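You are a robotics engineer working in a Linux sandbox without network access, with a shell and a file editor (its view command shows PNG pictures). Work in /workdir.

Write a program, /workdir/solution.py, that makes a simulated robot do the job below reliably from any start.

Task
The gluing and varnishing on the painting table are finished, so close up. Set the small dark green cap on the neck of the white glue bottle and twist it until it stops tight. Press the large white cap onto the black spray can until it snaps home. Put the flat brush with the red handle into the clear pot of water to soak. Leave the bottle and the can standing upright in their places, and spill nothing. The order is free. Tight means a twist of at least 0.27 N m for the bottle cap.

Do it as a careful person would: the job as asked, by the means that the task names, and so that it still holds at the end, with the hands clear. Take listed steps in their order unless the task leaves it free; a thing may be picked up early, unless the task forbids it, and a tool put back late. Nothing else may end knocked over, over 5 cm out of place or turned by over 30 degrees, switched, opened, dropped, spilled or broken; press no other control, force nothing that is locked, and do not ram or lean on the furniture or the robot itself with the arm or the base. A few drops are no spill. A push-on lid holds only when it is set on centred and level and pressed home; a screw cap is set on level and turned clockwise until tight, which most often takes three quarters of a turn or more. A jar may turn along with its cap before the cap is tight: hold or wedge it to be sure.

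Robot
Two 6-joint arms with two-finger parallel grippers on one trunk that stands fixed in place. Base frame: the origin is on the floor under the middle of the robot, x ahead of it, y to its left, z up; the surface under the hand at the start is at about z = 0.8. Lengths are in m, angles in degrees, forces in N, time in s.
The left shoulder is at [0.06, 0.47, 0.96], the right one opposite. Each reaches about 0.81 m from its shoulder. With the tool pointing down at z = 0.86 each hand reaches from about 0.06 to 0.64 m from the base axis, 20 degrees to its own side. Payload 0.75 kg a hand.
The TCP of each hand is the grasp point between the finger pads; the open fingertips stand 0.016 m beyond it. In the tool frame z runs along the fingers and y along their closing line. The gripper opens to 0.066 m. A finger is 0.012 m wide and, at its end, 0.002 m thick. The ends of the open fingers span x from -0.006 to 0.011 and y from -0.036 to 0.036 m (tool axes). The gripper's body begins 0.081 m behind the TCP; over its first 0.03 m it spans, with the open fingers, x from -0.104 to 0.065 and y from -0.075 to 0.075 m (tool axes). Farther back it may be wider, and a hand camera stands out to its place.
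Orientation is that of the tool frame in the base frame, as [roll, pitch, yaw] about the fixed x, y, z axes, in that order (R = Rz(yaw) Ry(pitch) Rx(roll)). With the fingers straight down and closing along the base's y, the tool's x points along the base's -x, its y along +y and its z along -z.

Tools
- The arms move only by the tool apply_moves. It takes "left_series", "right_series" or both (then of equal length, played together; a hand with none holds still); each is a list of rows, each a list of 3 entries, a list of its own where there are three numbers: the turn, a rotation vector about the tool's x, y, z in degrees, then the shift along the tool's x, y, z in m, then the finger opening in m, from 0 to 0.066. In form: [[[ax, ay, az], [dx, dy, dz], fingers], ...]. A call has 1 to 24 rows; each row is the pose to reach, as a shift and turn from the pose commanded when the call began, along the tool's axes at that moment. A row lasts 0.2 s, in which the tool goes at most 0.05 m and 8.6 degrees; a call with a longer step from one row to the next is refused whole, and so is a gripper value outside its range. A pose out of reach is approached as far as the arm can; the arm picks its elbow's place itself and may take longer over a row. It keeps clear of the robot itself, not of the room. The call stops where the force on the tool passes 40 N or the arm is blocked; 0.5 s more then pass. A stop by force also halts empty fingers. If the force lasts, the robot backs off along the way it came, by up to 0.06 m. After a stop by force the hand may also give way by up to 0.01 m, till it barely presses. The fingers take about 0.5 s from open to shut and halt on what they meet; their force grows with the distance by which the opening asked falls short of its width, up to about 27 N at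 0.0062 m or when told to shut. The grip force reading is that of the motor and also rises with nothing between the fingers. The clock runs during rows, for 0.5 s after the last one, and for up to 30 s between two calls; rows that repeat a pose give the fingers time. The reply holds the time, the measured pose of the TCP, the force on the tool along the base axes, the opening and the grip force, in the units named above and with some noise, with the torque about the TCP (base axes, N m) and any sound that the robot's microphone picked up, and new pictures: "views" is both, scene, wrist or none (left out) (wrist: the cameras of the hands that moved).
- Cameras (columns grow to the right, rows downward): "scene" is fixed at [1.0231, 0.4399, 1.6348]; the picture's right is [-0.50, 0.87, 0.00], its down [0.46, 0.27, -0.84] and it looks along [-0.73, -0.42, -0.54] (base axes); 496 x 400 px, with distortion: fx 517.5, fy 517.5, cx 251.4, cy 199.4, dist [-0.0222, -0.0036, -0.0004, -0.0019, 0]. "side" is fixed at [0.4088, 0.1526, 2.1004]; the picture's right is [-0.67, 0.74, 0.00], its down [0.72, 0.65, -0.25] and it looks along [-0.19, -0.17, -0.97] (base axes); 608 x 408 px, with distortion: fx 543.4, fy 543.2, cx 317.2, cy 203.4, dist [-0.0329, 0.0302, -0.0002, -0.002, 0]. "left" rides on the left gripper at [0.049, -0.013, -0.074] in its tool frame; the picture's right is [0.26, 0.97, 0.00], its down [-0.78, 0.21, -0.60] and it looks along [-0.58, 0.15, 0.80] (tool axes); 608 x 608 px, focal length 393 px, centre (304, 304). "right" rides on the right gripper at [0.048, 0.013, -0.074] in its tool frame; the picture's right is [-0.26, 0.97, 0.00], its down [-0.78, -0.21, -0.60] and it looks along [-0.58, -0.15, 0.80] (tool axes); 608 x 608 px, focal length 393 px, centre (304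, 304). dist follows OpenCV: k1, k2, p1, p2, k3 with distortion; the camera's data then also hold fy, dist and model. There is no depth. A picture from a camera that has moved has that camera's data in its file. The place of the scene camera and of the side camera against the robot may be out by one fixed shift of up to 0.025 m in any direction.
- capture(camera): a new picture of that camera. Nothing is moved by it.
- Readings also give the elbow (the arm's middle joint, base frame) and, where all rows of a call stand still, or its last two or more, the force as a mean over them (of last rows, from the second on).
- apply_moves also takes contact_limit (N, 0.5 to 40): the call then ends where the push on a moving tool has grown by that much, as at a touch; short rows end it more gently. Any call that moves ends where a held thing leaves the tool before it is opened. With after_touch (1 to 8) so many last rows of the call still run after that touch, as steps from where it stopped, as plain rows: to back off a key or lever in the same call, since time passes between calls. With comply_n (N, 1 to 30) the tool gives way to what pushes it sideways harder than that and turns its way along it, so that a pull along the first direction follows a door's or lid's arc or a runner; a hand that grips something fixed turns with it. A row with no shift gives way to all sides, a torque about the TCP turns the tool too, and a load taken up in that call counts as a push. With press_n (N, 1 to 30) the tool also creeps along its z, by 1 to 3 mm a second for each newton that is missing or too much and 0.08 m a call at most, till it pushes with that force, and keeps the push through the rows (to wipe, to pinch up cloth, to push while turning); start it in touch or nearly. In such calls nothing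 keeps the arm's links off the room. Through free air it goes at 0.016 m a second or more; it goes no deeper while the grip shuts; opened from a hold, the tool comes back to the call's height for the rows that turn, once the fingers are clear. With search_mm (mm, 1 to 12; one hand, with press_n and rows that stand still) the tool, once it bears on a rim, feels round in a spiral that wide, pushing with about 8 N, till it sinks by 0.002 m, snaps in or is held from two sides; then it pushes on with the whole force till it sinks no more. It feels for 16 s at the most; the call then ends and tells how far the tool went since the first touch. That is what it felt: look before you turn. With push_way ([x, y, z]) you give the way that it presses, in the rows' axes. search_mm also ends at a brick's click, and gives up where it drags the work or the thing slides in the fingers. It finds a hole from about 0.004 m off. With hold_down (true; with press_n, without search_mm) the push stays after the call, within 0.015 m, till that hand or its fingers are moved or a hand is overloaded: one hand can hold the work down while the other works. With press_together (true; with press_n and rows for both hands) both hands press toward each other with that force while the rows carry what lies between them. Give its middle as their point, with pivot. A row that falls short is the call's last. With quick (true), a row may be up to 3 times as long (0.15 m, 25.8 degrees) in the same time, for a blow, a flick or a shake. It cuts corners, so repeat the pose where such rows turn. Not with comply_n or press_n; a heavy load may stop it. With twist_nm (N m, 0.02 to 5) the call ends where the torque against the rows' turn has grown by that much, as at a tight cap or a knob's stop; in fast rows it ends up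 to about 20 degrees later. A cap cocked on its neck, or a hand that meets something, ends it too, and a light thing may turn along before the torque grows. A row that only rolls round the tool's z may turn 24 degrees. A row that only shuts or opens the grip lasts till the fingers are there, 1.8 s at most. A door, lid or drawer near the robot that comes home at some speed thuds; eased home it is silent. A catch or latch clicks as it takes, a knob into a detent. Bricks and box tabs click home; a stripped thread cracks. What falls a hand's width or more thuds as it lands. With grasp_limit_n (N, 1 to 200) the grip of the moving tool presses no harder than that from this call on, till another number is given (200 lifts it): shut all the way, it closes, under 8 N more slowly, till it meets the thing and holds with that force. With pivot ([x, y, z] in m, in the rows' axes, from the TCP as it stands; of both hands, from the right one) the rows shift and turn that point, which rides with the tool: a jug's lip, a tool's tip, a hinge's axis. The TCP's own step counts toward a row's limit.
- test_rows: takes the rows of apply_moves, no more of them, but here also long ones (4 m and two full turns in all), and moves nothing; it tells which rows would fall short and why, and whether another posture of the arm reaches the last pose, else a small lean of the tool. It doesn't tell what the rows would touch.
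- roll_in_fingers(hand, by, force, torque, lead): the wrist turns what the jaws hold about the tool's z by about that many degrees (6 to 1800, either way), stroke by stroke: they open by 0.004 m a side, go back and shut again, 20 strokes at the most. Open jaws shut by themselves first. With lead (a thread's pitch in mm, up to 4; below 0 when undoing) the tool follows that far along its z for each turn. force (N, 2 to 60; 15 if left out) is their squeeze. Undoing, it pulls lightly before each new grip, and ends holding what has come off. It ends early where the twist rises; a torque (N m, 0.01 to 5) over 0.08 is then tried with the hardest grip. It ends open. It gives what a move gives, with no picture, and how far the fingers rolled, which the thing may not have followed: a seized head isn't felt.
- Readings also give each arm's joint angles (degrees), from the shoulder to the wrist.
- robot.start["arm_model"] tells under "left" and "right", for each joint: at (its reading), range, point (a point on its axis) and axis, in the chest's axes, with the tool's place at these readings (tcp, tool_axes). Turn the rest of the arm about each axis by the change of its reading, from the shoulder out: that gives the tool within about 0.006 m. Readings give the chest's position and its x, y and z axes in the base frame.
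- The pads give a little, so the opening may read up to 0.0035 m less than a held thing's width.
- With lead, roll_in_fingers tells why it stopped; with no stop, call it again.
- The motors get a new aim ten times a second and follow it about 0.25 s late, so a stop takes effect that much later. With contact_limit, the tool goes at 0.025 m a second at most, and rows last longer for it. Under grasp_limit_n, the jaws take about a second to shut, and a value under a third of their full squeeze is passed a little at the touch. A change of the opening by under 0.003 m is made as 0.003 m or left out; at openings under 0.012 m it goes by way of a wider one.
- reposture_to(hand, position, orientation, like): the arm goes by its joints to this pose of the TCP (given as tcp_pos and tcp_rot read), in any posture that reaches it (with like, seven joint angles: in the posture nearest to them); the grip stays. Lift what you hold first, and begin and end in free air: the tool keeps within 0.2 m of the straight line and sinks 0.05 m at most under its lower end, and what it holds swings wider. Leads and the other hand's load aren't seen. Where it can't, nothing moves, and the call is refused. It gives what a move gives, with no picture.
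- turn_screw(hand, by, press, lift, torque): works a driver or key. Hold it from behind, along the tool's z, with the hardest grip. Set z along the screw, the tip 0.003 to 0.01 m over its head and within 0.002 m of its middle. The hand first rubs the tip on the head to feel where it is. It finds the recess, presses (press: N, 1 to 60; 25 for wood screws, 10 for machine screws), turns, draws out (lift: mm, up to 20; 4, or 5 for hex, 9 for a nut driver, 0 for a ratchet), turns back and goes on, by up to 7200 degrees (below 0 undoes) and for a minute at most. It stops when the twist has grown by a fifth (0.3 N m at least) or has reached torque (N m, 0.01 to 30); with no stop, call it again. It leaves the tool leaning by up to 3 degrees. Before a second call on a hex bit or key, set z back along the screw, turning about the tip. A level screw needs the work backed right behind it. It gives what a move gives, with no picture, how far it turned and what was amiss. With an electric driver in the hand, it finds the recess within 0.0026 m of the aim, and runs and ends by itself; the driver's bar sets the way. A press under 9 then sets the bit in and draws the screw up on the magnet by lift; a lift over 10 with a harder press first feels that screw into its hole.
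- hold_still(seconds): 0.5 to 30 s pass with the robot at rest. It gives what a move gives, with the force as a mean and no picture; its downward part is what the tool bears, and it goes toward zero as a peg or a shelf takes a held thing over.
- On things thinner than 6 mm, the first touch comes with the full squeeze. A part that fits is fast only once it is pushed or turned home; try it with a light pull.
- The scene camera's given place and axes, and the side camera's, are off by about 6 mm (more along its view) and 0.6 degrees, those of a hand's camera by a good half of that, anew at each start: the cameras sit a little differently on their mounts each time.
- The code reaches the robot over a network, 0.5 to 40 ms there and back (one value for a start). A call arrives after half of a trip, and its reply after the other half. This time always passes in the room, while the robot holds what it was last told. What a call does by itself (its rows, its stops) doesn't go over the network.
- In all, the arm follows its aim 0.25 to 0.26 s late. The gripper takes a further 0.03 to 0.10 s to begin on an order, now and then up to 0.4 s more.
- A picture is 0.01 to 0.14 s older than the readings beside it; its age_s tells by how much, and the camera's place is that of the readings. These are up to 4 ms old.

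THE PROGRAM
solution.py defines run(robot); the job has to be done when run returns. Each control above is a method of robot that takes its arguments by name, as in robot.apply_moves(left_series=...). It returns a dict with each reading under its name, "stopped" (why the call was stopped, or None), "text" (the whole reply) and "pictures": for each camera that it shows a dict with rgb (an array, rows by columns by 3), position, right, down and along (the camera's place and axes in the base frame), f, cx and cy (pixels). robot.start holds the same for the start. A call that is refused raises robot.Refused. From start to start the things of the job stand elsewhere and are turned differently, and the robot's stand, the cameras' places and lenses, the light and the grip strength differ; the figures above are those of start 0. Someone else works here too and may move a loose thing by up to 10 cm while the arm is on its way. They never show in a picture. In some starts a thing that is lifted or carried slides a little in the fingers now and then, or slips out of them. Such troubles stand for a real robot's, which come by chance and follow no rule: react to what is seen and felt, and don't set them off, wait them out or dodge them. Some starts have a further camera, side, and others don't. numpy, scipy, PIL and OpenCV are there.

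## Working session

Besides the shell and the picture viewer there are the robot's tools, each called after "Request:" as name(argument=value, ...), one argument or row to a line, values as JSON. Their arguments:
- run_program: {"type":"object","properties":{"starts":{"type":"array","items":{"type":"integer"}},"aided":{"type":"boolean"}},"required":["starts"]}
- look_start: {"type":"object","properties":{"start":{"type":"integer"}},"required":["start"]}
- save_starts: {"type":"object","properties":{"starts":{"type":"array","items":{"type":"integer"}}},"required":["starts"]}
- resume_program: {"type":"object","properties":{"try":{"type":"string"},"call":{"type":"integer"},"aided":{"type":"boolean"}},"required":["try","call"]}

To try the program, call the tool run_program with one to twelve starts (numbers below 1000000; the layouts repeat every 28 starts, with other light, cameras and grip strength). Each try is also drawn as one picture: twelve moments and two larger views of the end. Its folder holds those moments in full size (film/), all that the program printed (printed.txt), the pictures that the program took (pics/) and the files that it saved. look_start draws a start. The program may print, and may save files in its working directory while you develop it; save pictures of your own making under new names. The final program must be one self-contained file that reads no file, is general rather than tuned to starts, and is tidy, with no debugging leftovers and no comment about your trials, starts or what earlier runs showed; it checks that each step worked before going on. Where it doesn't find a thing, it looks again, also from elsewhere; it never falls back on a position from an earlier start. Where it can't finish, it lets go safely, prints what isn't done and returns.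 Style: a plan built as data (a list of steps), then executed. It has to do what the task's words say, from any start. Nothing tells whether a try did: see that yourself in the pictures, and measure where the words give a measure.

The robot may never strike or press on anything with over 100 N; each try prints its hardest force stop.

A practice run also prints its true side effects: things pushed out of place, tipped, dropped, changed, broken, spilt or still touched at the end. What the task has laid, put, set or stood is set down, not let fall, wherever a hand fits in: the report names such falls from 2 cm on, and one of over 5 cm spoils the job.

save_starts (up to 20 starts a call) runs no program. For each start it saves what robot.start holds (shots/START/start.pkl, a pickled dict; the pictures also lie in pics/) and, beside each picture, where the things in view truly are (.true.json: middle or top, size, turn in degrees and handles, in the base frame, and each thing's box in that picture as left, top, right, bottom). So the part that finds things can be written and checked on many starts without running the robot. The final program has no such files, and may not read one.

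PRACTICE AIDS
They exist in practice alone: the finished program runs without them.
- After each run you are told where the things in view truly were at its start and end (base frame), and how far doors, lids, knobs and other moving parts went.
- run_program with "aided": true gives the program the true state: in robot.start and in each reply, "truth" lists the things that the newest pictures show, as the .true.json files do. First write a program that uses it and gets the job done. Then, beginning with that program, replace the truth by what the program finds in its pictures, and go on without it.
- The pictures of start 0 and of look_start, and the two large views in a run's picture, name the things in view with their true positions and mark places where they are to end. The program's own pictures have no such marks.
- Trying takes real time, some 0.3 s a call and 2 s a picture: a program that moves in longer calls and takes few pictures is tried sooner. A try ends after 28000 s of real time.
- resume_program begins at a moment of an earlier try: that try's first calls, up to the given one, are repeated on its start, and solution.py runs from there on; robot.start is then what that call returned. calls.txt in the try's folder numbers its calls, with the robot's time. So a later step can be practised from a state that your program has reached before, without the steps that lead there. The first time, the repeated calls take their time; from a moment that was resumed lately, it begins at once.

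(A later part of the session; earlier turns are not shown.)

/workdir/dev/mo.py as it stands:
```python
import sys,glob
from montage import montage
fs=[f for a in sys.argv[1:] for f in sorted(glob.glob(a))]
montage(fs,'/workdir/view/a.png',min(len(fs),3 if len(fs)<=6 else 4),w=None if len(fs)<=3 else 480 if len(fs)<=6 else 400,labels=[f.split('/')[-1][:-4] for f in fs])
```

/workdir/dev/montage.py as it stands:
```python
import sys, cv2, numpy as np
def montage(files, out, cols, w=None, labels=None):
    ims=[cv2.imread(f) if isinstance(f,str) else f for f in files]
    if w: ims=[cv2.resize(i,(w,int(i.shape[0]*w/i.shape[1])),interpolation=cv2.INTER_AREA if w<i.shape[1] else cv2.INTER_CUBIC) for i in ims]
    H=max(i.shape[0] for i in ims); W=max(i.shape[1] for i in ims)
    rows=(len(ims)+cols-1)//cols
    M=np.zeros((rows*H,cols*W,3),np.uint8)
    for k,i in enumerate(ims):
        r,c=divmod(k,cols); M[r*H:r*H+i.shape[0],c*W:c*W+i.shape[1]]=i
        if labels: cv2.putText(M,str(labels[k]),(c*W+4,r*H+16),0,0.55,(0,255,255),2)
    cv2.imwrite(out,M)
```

```bash
cd /workdir/runs/029_start19; sed -n '/^ 69 /,/^ 82 /p' dev.txt | cut -c1-200; echo ...; sed -n '/^183 /,/^215 /p' dev.txt | cut -c1-200; echo ...; sed -n '/^252 /,/^299 /p' dev.txt | cut -c1-200
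```

```text
 69 presence can capped 0.61 ([0.384, -0.224, 0.905], 30.0, 1)
 69 presence can  0.27 ([0.384, -0.224, 0.905], 30.0, 1)
 69 ===== park 138.4
 70 ===== take_brush 142.7
 71 jaws right 0.048 -> 0.0479 at [0.2774, -0.3475, 1.158]
 74 locate brush 1 True sup 0.68 p [0.3132, -0.0609, 0.7988] moved [0.1, 1.4, -1.2] err [0.2, 7.1]
 77 reach right [0.3237, 0.0078, 0.8397] calls 3 err [0.2, 0.0, 2.3] [-0.1, 0.2, 0.0] q [62.0, 56.0, 43.0, -3.0, 91.0, -19.0]
 78 locate brush 1 False sup 0.43 p [0.3271, -0.0612, 0.7991] moved [13.8, -0.4, 0.3] err [-28.9, -22.2]
 78 !!!!! Trouble('the brush is not where it should be')
 78 ===== make_safe 160.2
114 LOCATE bottle 14 True sup 0.71 p [0.4821, 0.0262, 0.7997] moved [-0.0, 0.0, 0.3] err [-1.9, 5.2]
114 LOCATE bottle cap 14 True sup 0.84 p [0.3866, 0.1336, 0.8004] moved [0.1, 0.4, 0.7] err [-3.4, 3.6]
114 LOCATE can 14 True sup 0.6 p [0.3829, -0.2161, 0.7998] moved [-4.6, -1.3, 0.2] err [-0.1, 6.9]
114 LOCATE pot 14 True sup 0.55 p [0.4712, -0.0914, 0.801] moved [0.1, -0.4, 0.4] err [-0.8, 5.6]
114 LOCATE brush 14 True sup 0.6 p [0.3548, -0.0338, 0.7998] moved [41.5, 27.1, 1.0] err [-1.2, 5.2]
114 ===== take_brush 233.6
117 locate brush 1 True sup 0.57 p [0.3543, -0.0308, 0.7985] moved [-0.4, 2.9, -1.3] err [-1.7, 8.2]
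120 reach right [0.368, 0.0199, 0.84] calls 3 err [1.2, -0.6, 0.9] [-0.0, -0.1, 0.3] q [58.0, 55.0, 43.0, 0.0, 82.0, -17.0]
121 locate brush 1 True sup 0.84 p [0.3548, -0.0323, 0.8] moved [0.4, -1.4, 1.4] err [-1.2, 6.7]
122 reach right [0.3681, 0.0185, 0.8415] calls 1 err [0.2, -0.1, -1.9] [0.0, -0.0, -0.1] q [58.0, 55.0, 43.0, 0.0, 82.0, -18.0]
125 reach right [0.3681, 0.0185, 0.8165] calls 3 err [0.7, 0.6, 3.0] [-0.1, 0.2, -0.2] q [58.0, 57.0, 45.0, 0.0, 78.0, -18.0]
126 jaws right 0.0 -> 0.0156 at [0.3673, 0.018, 0.8137]
129 reach right [0.3673, 0.018, 0.8537] calls 3 err [-0.5, -0.1, -3.7] [0.1, -0.3, -0.0] q [58.0, 54.0, 42.0, 0.0, 84.0, -18.0]
130 hold brush sup 0.9 p [53.4, 0.5, 13.1] change [1.7, 0.9, -0.7] [-0.0, 0.5, 0.1] w 0.0156 truth ([0.356, -0.039, 0.849], -105.0, 0)
130 ===== dip_brush 268.1
133 hold brush sup 0.9 p [54.1, 0.5, 10.6] change [0.7, 0.0, -2.5] [0.2, 0.9, -0.2] w 0.0156 truth ([0.493, -0.253, 1.083], -113.0, 21)
133 locate pot 1 True sup 0.57 p [0.4716, -0.0912, 0.8005] moved [0.4, 0.2, -0.5] err [-0.4, 5.8]
139 reach right [0.5131, -0.0743, 1.0827] calls 6 err [-0.2, -1.7, 0.2] [0.6, -0.3, -0.1] q [49.0, 16.0, 91.0, -82.0, 26.0, 90.0]
140 hold brush sup 0.96 p [53.9, 0.5, 10.8] change [-0.2, -0.1, 0.1] [0.2, 0.3, -0.1] w 0.0156 truth ([0.509, -0.085, 1.03], -157.0, 72)
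146 reach right [0.4988, -0.0803, 0.9546] calls 6 err [0.0, -0.4, 0.1] [0.0, -0.3, -0.1] q [50.0, 25.0, 105.0, -125.0, 32.0, 138.0]
147 jaws right 0.048 -> 0.0478 at [0.4992, -0.0808, 0.9545]
149 brush fit 0.7636 [0.4859, -0.0852, 0.8958] ([0.496, -0.089, 0.895], -157.0, 70)
149 ===== park 308.4
152 ===== bring_bottle 320.9
153 jaws left 0.048 -> 0.0479 at [0.2751, 0.3495, 1.1502]
155 locate bottle 1 True sup 0.6 p [0.4827, 0.0246, 0.8] moved [0.5, -1.6, 0.2] err [-1.3, 3.6]
158 reach left [0.4817, 0.0256, 0.9842] calls 3 err [1.3, 0.8, -1.8] [0.1, 0.2, 0.1] q [46.0, 37.0, 51.0, 0.0, 67.0, -0.0]
159 locate bottle 1 True sup 0.54 p [0.4825, 0.0248, 0.7998] moved [-0.1, 0.3, -0.2] err [-1.5, 3.8]
162 reach left [0.4816, 0.0258, 0.984] calls 3 err [0.3, -0.1, 0.7] [0.3, -0.3, -0.7] q [46.0, 37.0, 52.0, 0.0, 66.0, 0.0]
164 reach left [0.4816, 0.0258, 0.959] calls 2 err [0.0, 1.3, -0.5] [-0.3, -0.2, 0.2] q [46.0, 38.0, 56.0, -0.0, 62.0, -0.0]
165 jaws left 0.0 -> 0.0235 at [0.4812, 0.0274, 0.9589]
167 reach left [0.4812, 0.0274, 0.9709] calls 2 err [1.8, 0.2, 0.5] [-0.0, 0.6, 0.2] q [47.0, 38.0, 54.0, -0.0, 65.0, -0.0]
168 hold bottle sup 0.71 p [60.5, -0.5, 146.9] change [-1.4, 1.4, 0.3] [-0.5, -1.4, 0.2] w 0.0235 truth ([0.483, 0.024, 0.889], -132.0, 0)
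171 reach left [0.4829, 0.0257, 0.9707] calls 3 err [-0.3, 0.3, -0.4] [-0.1, 0.1, 0.0] q [46.0, 40.0, 50.0, 0.0, 68.0, -0.0]
173 reach left [0.4327, 0.0264, 0.9707] calls 2 err [-0.3, -0.4, -0.8] [-0.3, -0.3, 0.1] q [51.0, 31.0, 66.0, -2.0, 61.0, 5.0]
176 reach left [0.3825, 0.027, 0.9707] calls 3 err [-0.1, 0.6, -4.1] [-0.1, -0.1, 0.2] q [55.0, 24.0, 76.0, -4.0, 58.0, 10.0]
177 hold bottle sup 0.74 p [60.4, -0.6, 147.0] change [-0.1, -0.1, 0.1] [0.0, -0.1, -0.0] w 0.0235 truth ([0.384, 0.025, 0.894], -132.0, 1)
179 reach left [0.3826, 0.027, 0.9617] calls 2 err [-0.9, -0.3, 0.3] [0.1, -0.1, -0.5] q [55.0, 25.0, 77.0, -4.0, 56.0, 11.0]
181 jaws left 0.048 -> 0.0485 at [0.3824, 0.026, 0.9577]
183 locate bottle 1 True sup 0.79 p [0.381, 0.0254, 0.7987] moved [-1.2, -0.7, -1.1] err [-1.0, 2.4]
183 ===== take_bottle_cap 355.8
185 locate bottle cap 1 True sup 0.76 p [0.3872, 0.1324, 0.7983] moved [0.6, -1.2, -2.0] err [-2.8, 2.4]
186 reach left [0.3872, 0.1324, 0.8383] calls 1 err [1.1, -0.6, -0.3] [0.1, 0.2, 0.2] q [46.0, 31.0, 88.0, 0.0, 61.0, -0.0]
187 locate bottle cap 1 True sup 0.8 p [0.3876, 0.1321, 0.7973] moved [0.5, -0.3, -1.0] err [-2.4, 2.1]
193 reach left [0.3876, 0.1321, 0.8373] calls 6 err [-0.0, -0.1, 1.0] [0.2, 0.1, -0.4] q [46.0, 32.0, 87.0, 0.0, 61.0, 0.0]
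194 reach left [0.3876, 0.1321, 0.8173] calls 1 err [-0.9, 0.4, -0.8] [0.1, -0.2, -0.2] q [46.0, 34.0, 88.0, 0.0, 58.0, 0.0]
195 jaws left 0.0 -> 0.0282 at [0.3893, 0.1318, 0.8176]
197 reach left [0.3893, 0.1318, 0.8426] calls 2 err [-1.1, -0.2, -0.7] [0.0, -0.3, -0.1] q [46.0, 31.0, 87.0, -0.0, 61.0, -0.0]
198 hold bottle cap sup 0.95 p [0.9, 0.1, 18.9] change [-0.5, 1.1, -1.4] [-0.8, -5.2, -0.0] w 0.0282 truth ([0.392, 0.13, 0.835], -91.0, 1)
198 ===== set_bottle_cap 370.9
201 hold bottle cap sup 0.98 p [0.6, 0.5, 20.8] change [-0.3, 0.4, 1.9] [0.1, 5.2, 0.0] w 0.0282 truth ([0.386, 0.049, 1.02], -18.0, 5)
201 locate bottle 1 True sup 0.9 p [0.3807, 0.0259, 0.7998] moved [-0.2, 0.5, 1.1] err [-1.3, 2.9]
203 hold bottle cap sup 0.85 p [0.6, 0.2, 19.7] change [0.0, -0.2, -1.2] [-0.2, -5.1, -0.0] w 0.0282 truth ([0.384, 0.021, 1.011], -101.0, 25)
203 locate bottle 1 True sup 0.48 p [0.3794, 0.026, 0.8019] moved [-1.3, 0.1, 2.2] err [-2.6, 3.0]
205 hold bottle cap sup 0.98 p [0.4, 0.5, 21.0] change [-0.2, 0.3, 1.3] [0.1, 5.0, 0.0] w 0.0282 truth ([0.38, 0.046, 1.018], -20.0, 5)
205 locate bottle 1 True sup 0.86 p [0.3804, 0.0261, 0.8007] moved [1.1, 0.1, -1.3] err [-1.6, 3.1]
207 hold bottle cap sup 0.89 p [0.4, 0.3, 19.9] change [-0.0, -0.2, -1.1] [-0.1, -5.0, -0.0] w 0.0282 truth ([0.386, 0.023, 1.014], -100.0, 25)
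207 locate bottle 1 True sup 0.55 p [0.3793, 0.0266, 0.802] moved [-1.1, 0.5, 1.3] err [-2.7, 3.6]
207 !!!!! Trouble('the left arm cannot make the move')
207 ===== make_safe 392.7
209 hold bottle cap sup 0.93 p [0.7, 0.2, 18.9] change [0.2, -0.1, -1.0] [-0.3, -0.4, -0.0] w 0.0282 truth ([0.388, 0.128, 0.85], -92.0, 5)
210 reach left [0.3894, 0.1305, 0.8191] calls 1 err [1.2, -0.8, -0.1] [-0.0, -0.2, 0.1] q [46.0, 37.0, 83.0, 1.0, 66.0, -1.0]
212 jaws left 0.048 -> 0.0483 at [0.3896, 0.1307, 0.815]
214 jaws left 0.066 -> 0.066 at [0.3916, 0.1326, 0.8438]
252 LOCATE bottle 14 True sup 0.74 p [0.3805, 0.0266, 0.7999] moved [1.2, -0.0, -2.1] err [-1.5, 3.6]
252 LOCATE bottle cap 14 True sup 0.85 p [0.3874, 0.1316, 0.7986] moved [-0.2, -0.5, 1.4] err [-3.6, 2.6]
252 LOCATE can 14 True sup 0.62 p [0.3825, -0.2168, 0.7997] moved [-0.4, -0.7, -0.1] err [-0.5, 6.2]
252 LOCATE pot 14 True sup 0.54 p [0.4712, -0.0914, 0.8017] moved [-0.4, -0.2, 1.2] err [-0.8, 5.6]
252 ===== bring_bottle 480.8
252 ===== take_bottle_cap 480.8
253 jaws left 0.048 -> 0.0479 at [0.2716, 0.3492, 1.1546]
255 locate bottle cap 1 True sup 0.77 p [0.3883, 0.1311, 0.7977] moved [0.9, -0.5, -0.9] err [-2.7, 2.1]
258 reach left [0.3883, 0.1311, 0.8377] calls 3 err [0.7, 1.8, 4.2] [0.1, 0.3, -0.1] q [46.0, 32.0, 87.0, 0.0, 61.0, -0.0]
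259 locate bottle cap 1 True sup 0.81 p [0.3886, 0.1309, 0.7973] moved [0.3, -0.2, -0.4] err [-2.4, 1.9]
264 reach left [0.3886, 0.1309, 0.8373] calls 5 err [-0.5, -0.3, -1.0] [-0.2, -0.1, -0.3] q [46.0, 32.0, 87.0, -0.0, 61.0, 1.0]
266 reach left [0.3886, 0.1309, 0.8173] calls 2 err [0.1, -1.0, 0.6] [-0.0, -0.1, 0.1] q [46.0, 34.0, 88.0, -0.0, 58.0, -0.0]
267 jaws left 0.0 -> 0.0282 at [0.3874, 0.1302, 0.8159]
269 reach left [0.3874, 0.1302, 0.8409] calls 2 err [-1.4, 0.2, -0.0] [-0.1, -0.1, -0.2] q [46.0, 32.0, 87.0, 0.0, 61.0, 0.0]
270 hold bottle cap sup 0.88 p [-0.2, 0.2, 17.5] change [0.1, -1.2, -1.1] [0.0, -5.1, 0.0] w 0.0282 truth ([0.391, 0.127, 0.834], -91.0, 0)
270 ===== set_bottle_cap 506.3
273 hold bottle cap sup 0.86 p [-0.2, 0.1, 17.9] change [0.0, -0.1, 0.4] [0.3, 3.4, 0.0] w 0.0281 truth ([0.362, 0.026, 1.024], 177.0, 5)
273 locate bottle 1 True sup 0.84 p [0.3807, 0.0256, 0.7998] moved [0.2, -1.0, -0.1] err [-1.3, 2.6]
276 reach left [0.3804, 0.0254, 0.9897] calls 3 err [0.3, -0.6, -8.3] [-0.4, -0.3, 0.3] q [55.0, 45.0, 33.0, -2.0, 102.0, -80.0]
277 hold bottle cap sup 0.88 p [0.0, 0.1, 17.8] change [0.2, -0.0, -0.1] [0.2, 0.8, 0.0] w 0.0281 truth ([0.384, 0.025, 0.991], 177.0, 2)
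277 presence bottle  0.87 ([0.382, 0.023, 0.878], -131.0, 0)
283 reach left [0.3804, 0.0255, 0.9776] calls 6 err [0.5, -0.3, -4.9] [-0.2, -0.1, -0.4] q [55.0, 43.0, 38.0, -1.0, 98.0, -79.0]
284 press (2,)  p [0.3809, 0.0253, 0.9727] F [18.9, -26.8, 10.5] Mz 0.05 q6 -80
285 press (3,)  p [0.3807, 0.0254, 0.9727] F [17.0, -23.9, 13.0] Mz -0.01 q6 -80
286 press (4,)  p [0.3804, 0.0256, 0.9726] F [13.9, -20.0, 15.2] Mz 0.03 q6 -79
287 press (5,)  p [0.3794, 0.0267, 0.9721] F [-13.2, 20.2, -0.3] Mz -0.02 q6 -79
288    >> apply_moves ['the left tool went since the first touch: [0.001, 0.0045, 0.0004]']
288 press (5, 12) search p [0.3809, 0.0304, 0.9725] F [10.6, -17.4, 18.3] Mz 0.03 q6 -80
288 !!!!! Trouble('the bottle cap did not slip over the neck')
288 ===== make_safe 549.1
292 reach left [0.3809, 0.0304, 1.0025] calls 4 err [-0.3, -0.6, 12.9] [1.7, -0.0, -0.0] q [54.0, 44.0, 36.0, -0.0, 101.0, -80.0]
293 press (2, 24)  p [0.3792, 0.032, 0.9721] F [16.7, -23.1, 10.9] Mz -0.01 q6 -80
294 press (2, 24)  p [0.3789, 0.032, 0.9718] F [15.4, -22.0, 14.6] Mz -0.02 q6 -80
295 jaws left 0.048 -> 0.0481 at [0.3783, 0.0329, 0.9689]
296    >> apply_moves ['heard: thud']
298 ===== return_bottle 576.8
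298 !!!!! Trouble('the left hand has no room to work')
298 ===== make_safe 576.8
330 LOCATE bottle 14 True sup 0.75 p [0.3804, 0.0272, 0.8002] moved [-0.3, 1.7, 0.5] err [-1.6, 4.2]
330 LOCATE bottle cap 14 True sup 0.6 p [0.3095, 0.2432, 0.8] moved [-69.7, 211.6, -154.0] err [-6.5, 2.2]
330 LOCATE can 14 True sup 0.67 p [0.3823, -0.2168, 0.7998] moved [-0.2, 0.1, 0.2] err [-0.7, 6.2]
330 LOCATE pot 14 True sup 0.57 p [0.4707, -0.0911, 0.8025] moved [-0.5, 0.3, 0.8] err [-1.3, 5.9]
330 ===== return_bottle 638.9
332 locate bottle 1 True sup 0.57 p [0.38, 0.0264, 0.801] moved [-0.4, -0.8, 0.8] err [-2.0, 3.4]
336 reach left [0.3792, 0.0275, 0.9852] calls 4 err [-1.1, -0.4, 4.2] [-0.0, -0.4, 0.3] q [54.0, 22.0, 77.0, -0.0, 56.0, -0.0]
337 locate bottle 1 True sup 0.54 p [0.379, 0.0266, 0.801] moved [-1.0, 0.1, -0.0] err [-3.0, 3.6]
341 reach left [0.3782, 0.0277, 0.9852] calls 4 err [0.1, 0.1, 0.6] [0.0, -0.3, -0.2] q [54.0, 22.0, 78.0, -0.0, 56.0, 0.0]
344 reach left [0.3782, 0.0277, 0.9602] calls 3 err [1.3, 0.4, 1.1] [-0.2, 0.3, -0.2] q [54.0, 23.0, 81.0, -0.0, 53.0, 1.0]
345 jaws left 0.0 -> 0.023 at [0.3785, 0.0283, 0.9585]
346 reach left [0.3785, 0.0283, 0.9705] calls 1 err [-0.7, -0.2, 1.6] [0.0, 0.4, 0.1] q [54.0, 23.0, 78.0, -0.0, 55.0, 1.0]
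347 hold bottle sup 0.74 p [58.6, 0.8, 147.0] change [-3.2, 2.0, 2.1] [-0.8, -1.3, 0.3] w 0.023 truth ([0.383, 0.022, 0.889], -132.0, 0)
350 reach left [0.3787, 0.0285, 0.9712] calls 3 err [1.4, 0.7, 4.7] [-0.0, 0.6, -0.2] q [54.0, 24.0, 77.0, 1.0, 57.0, 0.0]
352 reach left [0.4305, 0.0276, 0.9712] calls 2 err [-0.2, -0.4, -0.2] [-0.1, 0.0, -0.2] q [49.0, 30.0, 66.0, 3.0, 62.0, -5.0]
353 reach left [0.4822, 0.0268, 0.9712] calls 1 err [1.0, -0.3, -0.2] [0.4, -0.1, 0.3] q [45.0, 39.0, 51.0, 5.0, 68.0, -10.0]
354 hold bottle sup 0.77 p [58.9, 0.9, 147.1] change [0.2, 0.1, 0.1] [-0.1, 0.1, 0.0] w 0.023 truth ([0.483, 0.021, 0.891], -132.0, 2)
358 reach left [0.4822, 0.027, 0.9624] calls 4 err [-1.0, -0.5, 0.8] [0.4, -0.3, -0.6] q [45.0, 39.0, 52.0, 5.0, 66.0, -9.0]
360 jaws left 0.048 -> 0.0479 at [0.4844, 0.0237, 0.9608]
362 locate bottle 1 True sup 0.68 p [0.4838, 0.0195, 0.8001] moved [1.2, -5.3, -0.8] err [-2.2, 4.5]
362 ===== park 677.4
363 END 683.0 grip 32.8 32.6
...
183 locate bottle 1 True sup 0.79 p [0.381, 0.0254, 0.7987] moved [-1.2, -0.7, -1.1] err [-1.0, 2.4]
183 ===== take_bottle_cap 355.8
185 locate bottle cap 1 True sup 0.76 p [0.3872, 0.1324, 0.7983] moved [0.6, -1.2, -2.0] err [-2.8, 2.4]
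186 reach left [0.3872, 0.1324, 0.8383] calls 1 err [1.1, -0.6, -0.3] [0.1, 0.2, 0.2] q [46.0, 31.0, 88.0, 0.0, 61.0, -0.0]
187 locate bottle cap 1 True sup 0.8 p [0.3876, 0.1321, 0.7973] moved [0.5, -0.3, -1.0] err [-2.4, 2.1]
193 reach left [0.3876, 0.1321, 0.8373] calls 6 err [-0.0, -0.1, 1.0] [0.2, 0.1, -0.4] q [46.0, 32.0, 87.0, 0.0, 61.0, 0.0]
194 reach left [0.3876, 0.1321, 0.8173] calls 1 err [-0.9, 0.4, -0.8] [0.1, -0.2, -0.2] q [46.0, 34.0, 88.0, 0.0, 58.0, 0.0]
195 jaws left 0.0 -> 0.0282 at [0.3893, 0.1318, 0.8176]
197 reach left [0.3893, 0.1318, 0.8426] calls 2 err [-1.1, -0.2, -0.7] [0.0, -0.3, -0.1] q [46.0, 31.0, 87.0, -0.0, 61.0, -0.0]
198 hold bottle cap sup 0.95 p [0.9, 0.1, 18.9] change [-0.5, 1.1, -1.4] [-0.8, -5.2, -0.0] w 0.0282 truth ([0.392, 0.13, 0.835], -91.0, 1)
198 ===== set_bottle_cap 370.9
201 hold bottle cap sup 0.98 p [0.6, 0.5, 20.8] change [-0.3, 0.4, 1.9] [0.1, 5.2, 0.0] w 0.0282 truth ([0.386, 0.049, 1.02], -18.0, 5)
201 locate bottle 1 True sup 0.9 p [0.3807, 0.0259, 0.7998] moved [-0.2, 0.5, 1.1] err [-1.3, 2.9]
203 hold bottle cap sup 0.85 p [0.6, 0.2, 19.7] change [0.0, -0.2, -1.2] [-0.2, -5.1, -0.0] w 0.0282 truth ([0.384, 0.021, 1.011], -101.0, 25)
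203 locate bottle 1 True sup 0.48 p [0.3794, 0.026, 0.8019] moved [-1.3, 0.1, 2.2] err [-2.6, 3.0]
205 hold bottle cap sup 0.98 p [0.4, 0.5, 21.0] change [-0.2, 0.3, 1.3] [0.1, 5.0, 0.0] w 0.0282 truth ([0.38, 0.046, 1.018], -20.0, 5)
205 locate bottle 1 True sup 0.86 p [0.3804, 0.0261, 0.8007] moved [1.1, 0.1, -1.3] err [-1.6, 3.1]
207 hold bottle cap sup 0.89 p [0.4, 0.3, 19.9] change [-0.0, -0.2, -1.1] [-0.1, -5.0, -0.0] w 0.0282 truth ([0.386, 0.023, 1.014], -100.0, 25)
207 locate bottle 1 True sup 0.55 p [0.3793, 0.0266, 0.802] moved [-1.1, 0.5, 1.3] err [-2.7, 3.6]
207 !!!!! Trouble('the left arm cannot make the move')
207 ===== make_safe 392.7
209 hold bottle cap sup 0.93 p [0.7, 0.2, 18.9] change [0.2, -0.1, -1.0] [-0.3, -0.4, -0.0] w 0.0282 truth ([0.388, 0.128, 0.85], -92.0, 5)
210 reach left [0.3894, 0.1305, 0.8191] calls 1 err [1.2, -0.8, -0.1] [-0.0, -0.2, 0.1] q [46.0, 37.0, 83.0, 1.0, 66.0, -1.0]
212 jaws left 0.048 -> 0.0483 at [0.3896, 0.1307, 0.815]
214 jaws left 0.066 -> 0.066 at [0.3916, 0.1326, 0.8438]
252 LOCATE bottle 14 True sup 0.74 p [0.3805, 0.0266, 0.7999] moved [1.2, -0.0, -2.1] err [-1.5, 3.6]
252 LOCATE bottle cap 14 True sup 0.85 p [0.3874, 0.1316, 0.7986] moved [-0.2, -0.5, 1.4] err [-3.6, 2.6]
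252 LOCATE can 14 True sup 0.62 p [0.3825, -0.2168, 0.7997] moved [-0.4, -0.7, -0.1] err [-0.5, 6.2]
252 LOCATE pot 14 True sup 0.54 p [0.4712, -0.0914, 0.8017] moved [-0.4, -0.2, 1.2] err [-0.8, 5.6]
252 ===== bring_bottle 480.8
252 ===== take_bottle_cap 480.8
253 jaws left 0.048 -> 0.0479 at [0.2716, 0.3492, 1.1546]
255 locate bottle cap 1 True sup 0.77 p [0.3883, 0.1311, 0.7977] moved [0.9, -0.5, -0.9] err [-2.7, 2.1]
258 reach left [0.3883, 0.1311, 0.8377] calls 3 err [0.7, 1.8, 4.2] [0.1, 0.3, -0.1] q [46.0, 32.0, 87.0, 0.0, 61.0, -0.0]
259 locate bottle cap 1 True sup 0.81 p [0.3886, 0.1309, 0.7973] moved [0.3, -0.2, -0.4] err [-2.4, 1.9]
264 reach left [0.3886, 0.1309, 0.8373] calls 5 err [-0.5, -0.3, -1.0] [-0.2, -0.1, -0.3] q [46.0, 32.0, 87.0, -0.0, 61.0, 1.0]
266 reach left [0.3886, 0.1309, 0.8173] calls 2 err [0.1, -1.0, 0.6] [-0.0, -0.1, 0.1] q [46.0, 34.0, 88.0, -0.0, 58.0, -0.0]
267 jaws left 0.0 -> 0.0282 at [0.3874, 0.1302, 0.8159]
269 reach left [0.3874, 0.1302, 0.8409] calls 2 err [-1.4, 0.2, -0.0] [-0.1, -0.1, -0.2] q [46.0, 32.0, 87.0, 0.0, 61.0, 0.0]
270 hold bottle cap sup 0.88 p [-0.2, 0.2, 17.5] change [0.1, -1.2, -1.1] [0.0, -5.1, 0.0] w 0.0282 truth ([0.391, 0.127, 0.834], -91.0, 0)
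270 ===== set_bottle_cap 506.3
273 hold bottle cap sup 0.86 p [-0.2, 0.1, 17.9] change [0.0, -0.1, 0.4] [0.3, 3.4, 0.0] w 0.0281 truth ([0.362, 0.026, 1.024], 177.0, 5)
273 locate bottle 1 True sup 0.84 p [0.3807, 0.0256, 0.7998] moved [0.2, -1.0, -0.1] err [-1.3, 2.6]
276 reach left [0.3804, 0.0254, 0.9897] calls 3 err [0.3, -0.6, -8.3] [-0.4, -0.3, 0.3] q [55.0, 45.0, 33.0, -2.0, 102.0, -80.0]
277 hold bottle cap sup 0.88 p [0.0, 0.1, 17.8] change [0.2, -0.0, -0.1] [0.2, 0.8, 0.0] w 0.0281 truth ([0.384, 0.025, 0.991], 177.0, 2)
277 presence bottle  0.87 ([0.382, 0.023, 0.878], -131.0, 0)
283 reach left [0.3804, 0.0255, 0.9776] calls 6 err [0.5, -0.3, -4.9] [-0.2, -0.1, -0.4] q [55.0, 43.0, 38.0, -1.0, 98.0, -79.0]
284 press (2,)  p [0.3809, 0.0253, 0.9727] F [18.9, -26.8, 10.5] Mz 0.05 q6 -80
285 press (3,)  p [0.3807, 0.0254, 0.9727] F [17.0, -23.9, 13.0] Mz -0.01 q6 -80
286 press (4,)  p [0.3804, 0.0256, 0.9726] F [13.9, -20.0, 15.2] Mz 0.03 q6 -79
287 press (5,)  p [0.3794, 0.0267, 0.9721] F [-13.2, 20.2, -0.3] Mz -0.02 q6 -79
288    >> apply_moves ['the left tool went since the first touch: [0.001, 0.0045, 0.0004]']
288 press (5, 12) search p [0.3809, 0.0304, 0.9725] F [10.6, -17.4, 18.3] Mz 0.03 q6 -80
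288 !!!!! Trouble('the bottle cap did not slip over the neck')
288 ===== make_safe 549.1
292 reach left [0.3809, 0.0304, 1.0025] calls 4 err [-0.3, -0.6, 12.9] [1.7, -0.0, -0.0] q [54.0, 44.0, 36.0, -0.0, 101.0, -80.0]
293 press (2, 24)  p [0.3792, 0.032, 0.9721] F [16.7, -23.1, 10.9] Mz -0.01 q6 -80
294 press (2, 24)  p [0.3789, 0.032, 0.9718] F [15.4, -22.0, 14.6] Mz -0.02 q6 -80
295 jaws left 0.048 -> 0.0481 at [0.3783, 0.0329, 0.9689]
296    >> apply_moves ['heard: thud']
298 ===== return_bottle 576.8
298 !!!!! Trouble('the left hand has no room to work')
298 ===== make_safe 576.8
330 LOCATE bottle 14 True sup 0.75 p [0.3804, 0.0272, 0.8002] moved [-0.3, 1.7, 0.5] err [-1.6, 4.2]
330 LOCATE bottle cap 14 True sup 0.6 p [0.3095, 0.2432, 0.8] moved [-69.7, 211.6, -154.0] err [-6.5, 2.2]
330 LOCATE can 14 True sup 0.67 p [0.3823, -0.2168, 0.7998] moved [-0.2, 0.1, 0.2] err [-0.7, 6.2]
330 LOCATE pot 14 True sup 0.57 p [0.4707, -0.0911, 0.8025] moved [-0.5, 0.3, 0.8] err [-1.3, 5.9]
330 ===== return_bottle 638.9
332 locate bottle 1 True sup 0.57 p [0.38, 0.0264, 0.801] moved [-0.4, -0.8, 0.8] err [-2.0, 3.4]
336 reach left [0.3792, 0.0275, 0.9852] calls 4 err [-1.1, -0.4, 4.2] [-0.0, -0.4, 0.3] q [54.0, 22.0, 77.0, -0.0, 56.0, -0.0]
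337 locate bottle 1 True sup 0.54 p [0.379, 0.0266, 0.801] moved [-1.0, 0.1, -0.0] err [-3.0, 3.6]
341 reach left [0.3782, 0.0277, 0.9852] calls 4 err [0.1, 0.1, 0.6] [0.0, -0.3, -0.2] q [54.0, 22.0, 78.0, -0.0, 56.0, 0.0]
344 reach left [0.3782, 0.0277, 0.9602] calls 3 err [1.3, 0.4, 1.1] [-0.2, 0.3, -0.2] q [54.0, 23.0, 81.0, -0.0, 53.0, 1.0]
345 jaws left 0.0 -> 0.023 at [0.3785, 0.0283, 0.9585]
346 reach left [0.3785, 0.0283, 0.9705] calls 1 err [-0.7, -0.2, 1.6] [0.0, 0.4, 0.1] q [54.0, 23.0, 78.0, -0.0, 55.0, 1.0]
347 hold bottle sup 0.74 p [58.6, 0.8, 147.0] change [-3.2, 2.0, 2.1] [-0.8, -1.3, 0.3] w 0.023 truth ([0.383, 0.022, 0.889], -132.0, 0)
350 reach left [0.3787, 0.0285, 0.9712] calls 3 err [1.4, 0.7, 4.7] [-0.0, 0.6, -0.2] q [54.0, 24.0, 77.0, 1.0, 57.0, 0.0]
352 reach left [0.4305, 0.0276, 0.9712] calls 2 err [-0.2, -0.4, -0.2] [-0.1, 0.0, -0.2] q [49.0, 30.0, 66.0, 3.0, 62.0, -5.0]
353 reach left [0.4822, 0.0268, 0.9712] calls 1 err [1.0, -0.3, -0.2] [0.4, -0.1, 0.3] q [45.0, 39.0, 51.0, 5.0, 68.0, -10.0]
354 hold bottle sup 0.77 p [58.9, 0.9, 147.1] change [0.2, 0.1, 0.1] [-0.1, 0.1, 0.0] w 0.023 truth ([0.483, 0.021, 0.891], -132.0, 2)
358 reach left [0.4822, 0.027, 0.9624] calls 4 err [-1.0, -0.5, 0.8] [0.4, -0.3, -0.6] q [45.0, 39.0, 52.0, 5.0, 66.0, -9.0]
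360 jaws left 0.048 -> 0.0479 at [0.4844, 0.0237, 0.9608]
362 locate bottle 1 True sup 0.68 p [0.4838, 0.0195, 0.8001] moved [1.2, -5.3, -0.8] err [-2.2, 4.5]
362 ===== park 677.4
363 END 683.0 grip 32.8 32.6
...
252 LOCATE bottle 14 True sup 0.74 p [0.3805, 0.0266, 0.7999] moved [1.2, -0.0, -2.1] err [-1.5, 3.6]
252 LOCATE bottle cap 14 True sup 0.85 p [0.3874, 0.1316, 0.7986] moved [-0.2, -0.5, 1.4] err [-3.6, 2.6]
252 LOCATE can 14 True sup 0.62 p [0.3825, -0.2168, 0.7997] moved [-0.4, -0.7, -0.1] err [-0.5, 6.2]
252 LOCATE pot 14 True sup 0.54 p [0.4712, -0.0914, 0.8017] moved [-0.4, -0.2, 1.2] err [-0.8, 5.6]
252 ===== bring_bottle 480.8
252 ===== take_bottle_cap 480.8
253 jaws left 0.048 -> 0.0479 at [0.2716, 0.3492, 1.1546]
255 locate bottle cap 1 True sup 0.77 p [0.3883, 0.1311, 0.7977] moved [0.9, -0.5, -0.9] err [-2.7, 2.1]
258 reach left [0.3883, 0.1311, 0.8377] calls 3 err [0.7, 1.8, 4.2] [0.1, 0.3, -0.1] q [46.0, 32.0, 87.0, 0.0, 61.0, -0.0]
259 locate bottle cap 1 True sup 0.81 p [0.3886, 0.1309, 0.7973] moved [0.3, -0.2, -0.4] err [-2.4, 1.9]
264 reach left [0.3886, 0.1309, 0.8373] calls 5 err [-0.5, -0.3, -1.0] [-0.2, -0.1, -0.3] q [46.0, 32.0, 87.0, -0.0, 61.0, 1.0]
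266 reach left [0.3886, 0.1309, 0.8173] calls 2 err [0.1, -1.0, 0.6] [-0.0, -0.1, 0.1] q [46.0, 34.0, 88.0, -0.0, 58.0, -0.0]
267 jaws left 0.0 -> 0.0282 at [0.3874, 0.1302, 0.8159]
269 reach left [0.3874, 0.1302, 0.8409] calls 2 err [-1.4, 0.2, -0.0] [-0.1, -0.1, -0.2] q [46.0, 32.0, 87.0, 0.0, 61.0, 0.0]
270 hold bottle cap sup 0.88 p [-0.2, 0.2, 17.5] change [0.1, -1.2, -1.1] [0.0, -5.1, 0.0] w 0.0282 truth ([0.391, 0.127, 0.834], -91.0, 0)
270 ===== set_bottle_cap 506.3
273 hold bottle cap sup 0.86 p [-0.2, 0.1, 17.9] change [0.0, -0.1, 0.4] [0.3, 3.4, 0.0] w 0.0281 truth ([0.362, 0.026, 1.024], 177.0, 5)
273 locate bottle 1 True sup 0.84 p [0.3807, 0.0256, 0.7998] moved [0.2, -1.0, -0.1] err [-1.3, 2.6]
276 reach left [0.3804, 0.0254, 0.9897] calls 3 err [0.3, -0.6, -8.3] [-0.4, -0.3, 0.3] q [55.0, 45.0, 33.0, -2.0, 102.0, -80.0]
277 hold bottle cap sup 0.88 p [0.0, 0.1, 17.8] change [0.2, -0.0, -0.1] [0.2, 0.8, 0.0] w 0.0281 truth ([0.384, 0.025, 0.991], 177.0, 2)
277 presence bottle  0.87 ([0.382, 0.023, 0.878], -131.0, 0)
283 reach left [0.3804, 0.0255, 0.9776] calls 6 err [0.5, -0.3, -4.9] [-0.2, -0.1, -0.4] q [55.0, 43.0, 38.0, -1.0, 98.0, -79.0]
284 press (2,)  p [0.3809, 0.0253, 0.9727] F [18.9, -26.8, 10.5] Mz 0.05 q6 -80
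285 press (3,)  p [0.3807, 0.0254, 0.9727] F [17.0, -23.9, 13.0] Mz -0.01 q6 -80
286 press (4,)  p [0.3804, 0.0256, 0.9726] F [13.9, -20.0, 15.2] Mz 0.03 q6 -79
287 press (5,)  p [0.3794, 0.0267, 0.9721] F [-13.2, 20.2, -0.3] Mz -0.02 q6 -79
288    >> apply_moves ['the left tool went since the first touch: [0.001, 0.0045, 0.0004]']
288 press (5, 12) search p [0.3809, 0.0304, 0.9725] F [10.6, -17.4, 18.3] Mz 0.03 q6 -80
288 !!!!! Trouble('the bottle cap did not slip over the neck')
288 ===== make_safe 549.1
292 reach left [0.3809, 0.0304, 1.0025] calls 4 err [-0.3, -0.6, 12.9] [1.7, -0.0, -0.0] q [54.0, 44.0, 36.0, -0.0, 101.0, -80.0]
293 press (2, 24)  p [0.3792, 0.032, 0.9721] F [16.7, -23.1, 10.9] Mz -0.01 q6 -80
294 press (2, 24)  p [0.3789, 0.032, 0.9718] F [15.4, -22.0, 14.6] Mz -0.02 q6 -80
295 jaws left 0.048 -> 0.0481 at [0.3783, 0.0329, 0.9689]
296    >> apply_moves ['heard: thud']
298 ===== return_bottle 576.8
298 !!!!! Trouble('the left hand has no room to work')
298 ===== make_safe 576.8
330 LOCATE bottle 14 True sup 0.75 p [0.3804, 0.0272, 0.8002] moved [-0.3, 1.7, 0.5] err [-1.6, 4.2]
330 LOCATE bottle cap 14 True sup 0.6 p [0.3095, 0.2432, 0.8] moved [-69.7, 211.6, -154.0] err [-6.5, 2.2]
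330 LOCATE can 14 True sup 0.67 p [0.3823, -0.2168, 0.7998] moved [-0.2, 0.1, 0.2] err [-0.7, 6.2]
330 LOCATE pot 14 True sup 0.57 p [0.4707, -0.0911, 0.8025] moved [-0.5, 0.3, 0.8] err [-1.3, 5.9]
330 ===== return_bottle 638.9
332 locate bottle 1 True sup 0.57 p [0.38, 0.0264, 0.801] moved [-0.4, -0.8, 0.8] err [-2.0, 3.4]
336 reach left [0.3792, 0.0275, 0.9852] calls 4 err [-1.1, -0.4, 4.2] [-0.0, -0.4, 0.3] q [54.0, 22.0, 77.0, -0.0, 56.0, -0.0]
337 locate bottle 1 True sup 0.54 p [0.379, 0.0266, 0.801] moved [-1.0, 0.1, -0.0] err [-3.0, 3.6]
341 reach left [0.3782, 0.0277, 0.9852] calls 4 err [0.1, 0.1, 0.6] [0.0, -0.3, -0.2] q [54.0, 22.0, 78.0, -0.0, 56.0, 0.0]
344 reach left [0.3782, 0.0277, 0.9602] calls 3 err [1.3, 0.4, 1.1] [-0.2, 0.3, -0.2] q [54.0, 23.0, 81.0, -0.0, 53.0, 1.0]
345 jaws left 0.0 -> 0.023 at [0.3785, 0.0283, 0.9585]
346 reach left [0.3785, 0.0283, 0.9705] calls 1 err [-0.7, -0.2, 1.6] [0.0, 0.4, 0.1] q [54.0, 23.0, 78.0, -0.0, 55.0, 1.0]
347 hold bottle sup 0.74 p [58.6, 0.8, 147.0] change [-3.2, 2.0, 2.1] [-0.8, -1.3, 0.3] w 0.023 truth ([0.383, 0.022, 0.889], -132.0, 0)
350 reach left [0.3787, 0.0285, 0.9712] calls 3 err [1.4, 0.7, 4.7] [-0.0, 0.6, -0.2] q [54.0, 24.0, 77.0, 1.0, 57.0, 0.0]
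352 reach left [0.4305, 0.0276, 0.9712] calls 2 err [-0.2, -0.4, -0.2] [-0.1, 0.0, -0.2] q [49.0, 30.0, 66.0, 3.0, 62.0, -5.0]
353 reach left [0.4822, 0.0268, 0.9712] calls 1 err [1.0, -0.3, -0.2] [0.4, -0.1, 0.3] q [45.0, 39.0, 51.0, 5.0, 68.0, -10.0]
354 hold bottle sup 0.77 p [58.9, 0.9, 147.1] change [0.2, 0.1, 0.1] [-0.1, 0.1, 0.0] w 0.023 truth ([0.483, 0.021, 0.891], -132.0, 2)
358 reach left [0.4822, 0.027, 0.9624] calls 4 err [-1.0, -0.5, 0.8] [0.4, -0.3, -0.6] q [45.0, 39.0, 52.0, 5.0, 66.0, -9.0]
360 jaws left 0.048 -> 0.0479 at [0.4844, 0.0237, 0.9608]
362 locate bottle 1 True sup 0.68 p [0.4838, 0.0195, 0.8001] moved [1.2, -5.3, -0.8] err [-2.2, 4.5]
362 ===== park 677.4
363 END 683.0 grip 32.8 32.6
```

View /workdir/runs/029_start19/film.png

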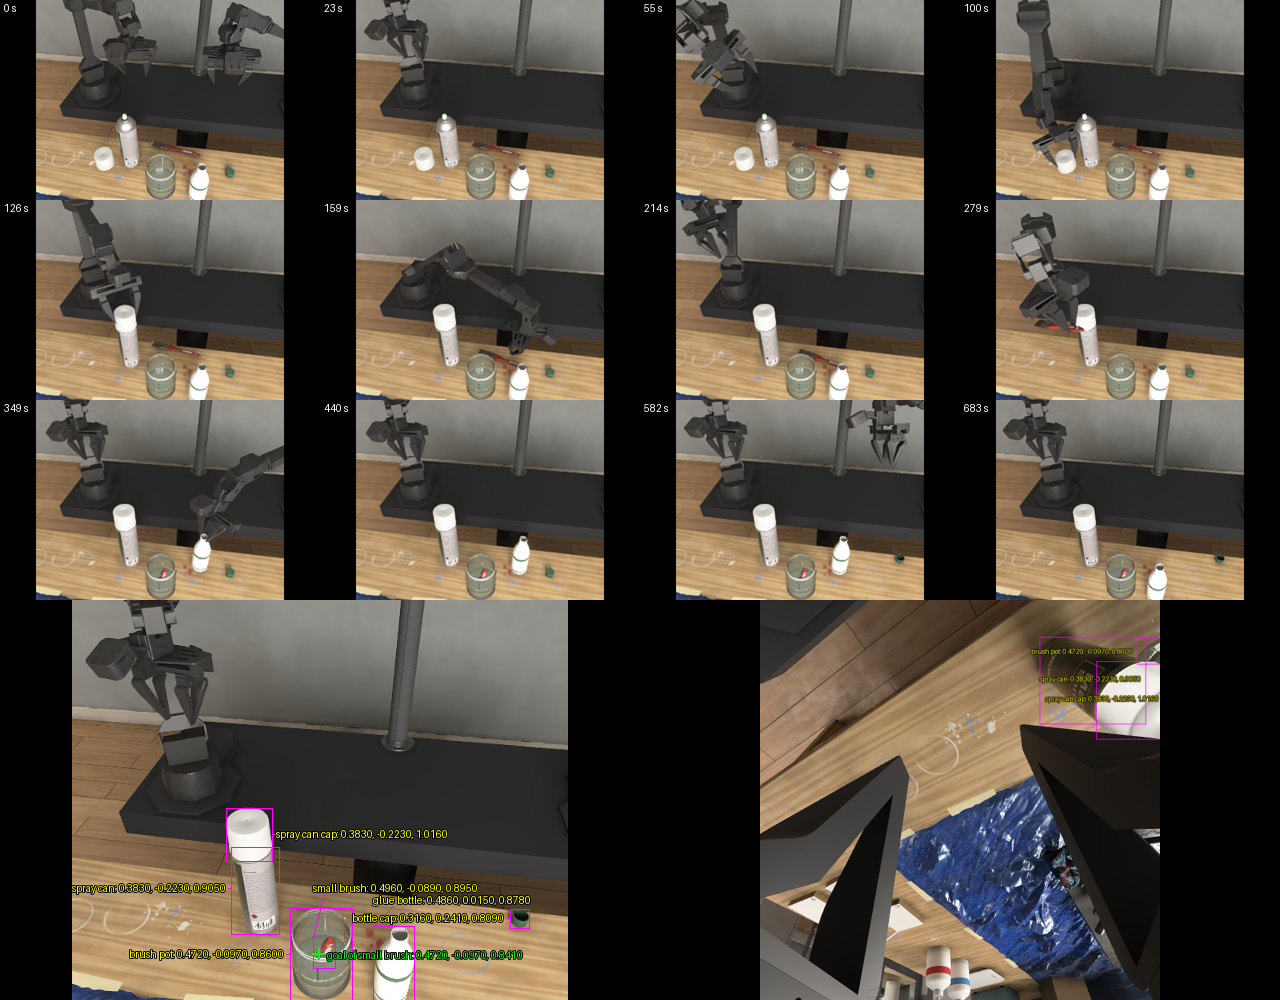

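```bash
cd /workdir/runs/029_start19; python /workdir/dev/mo.py 'ov/198*' 'ov/201_hold*' 'ov/203_hold*' 'ov/273_loc*' 'ov/277_hold*' 'ov/277_pres*'
```

```text
(no output)
```

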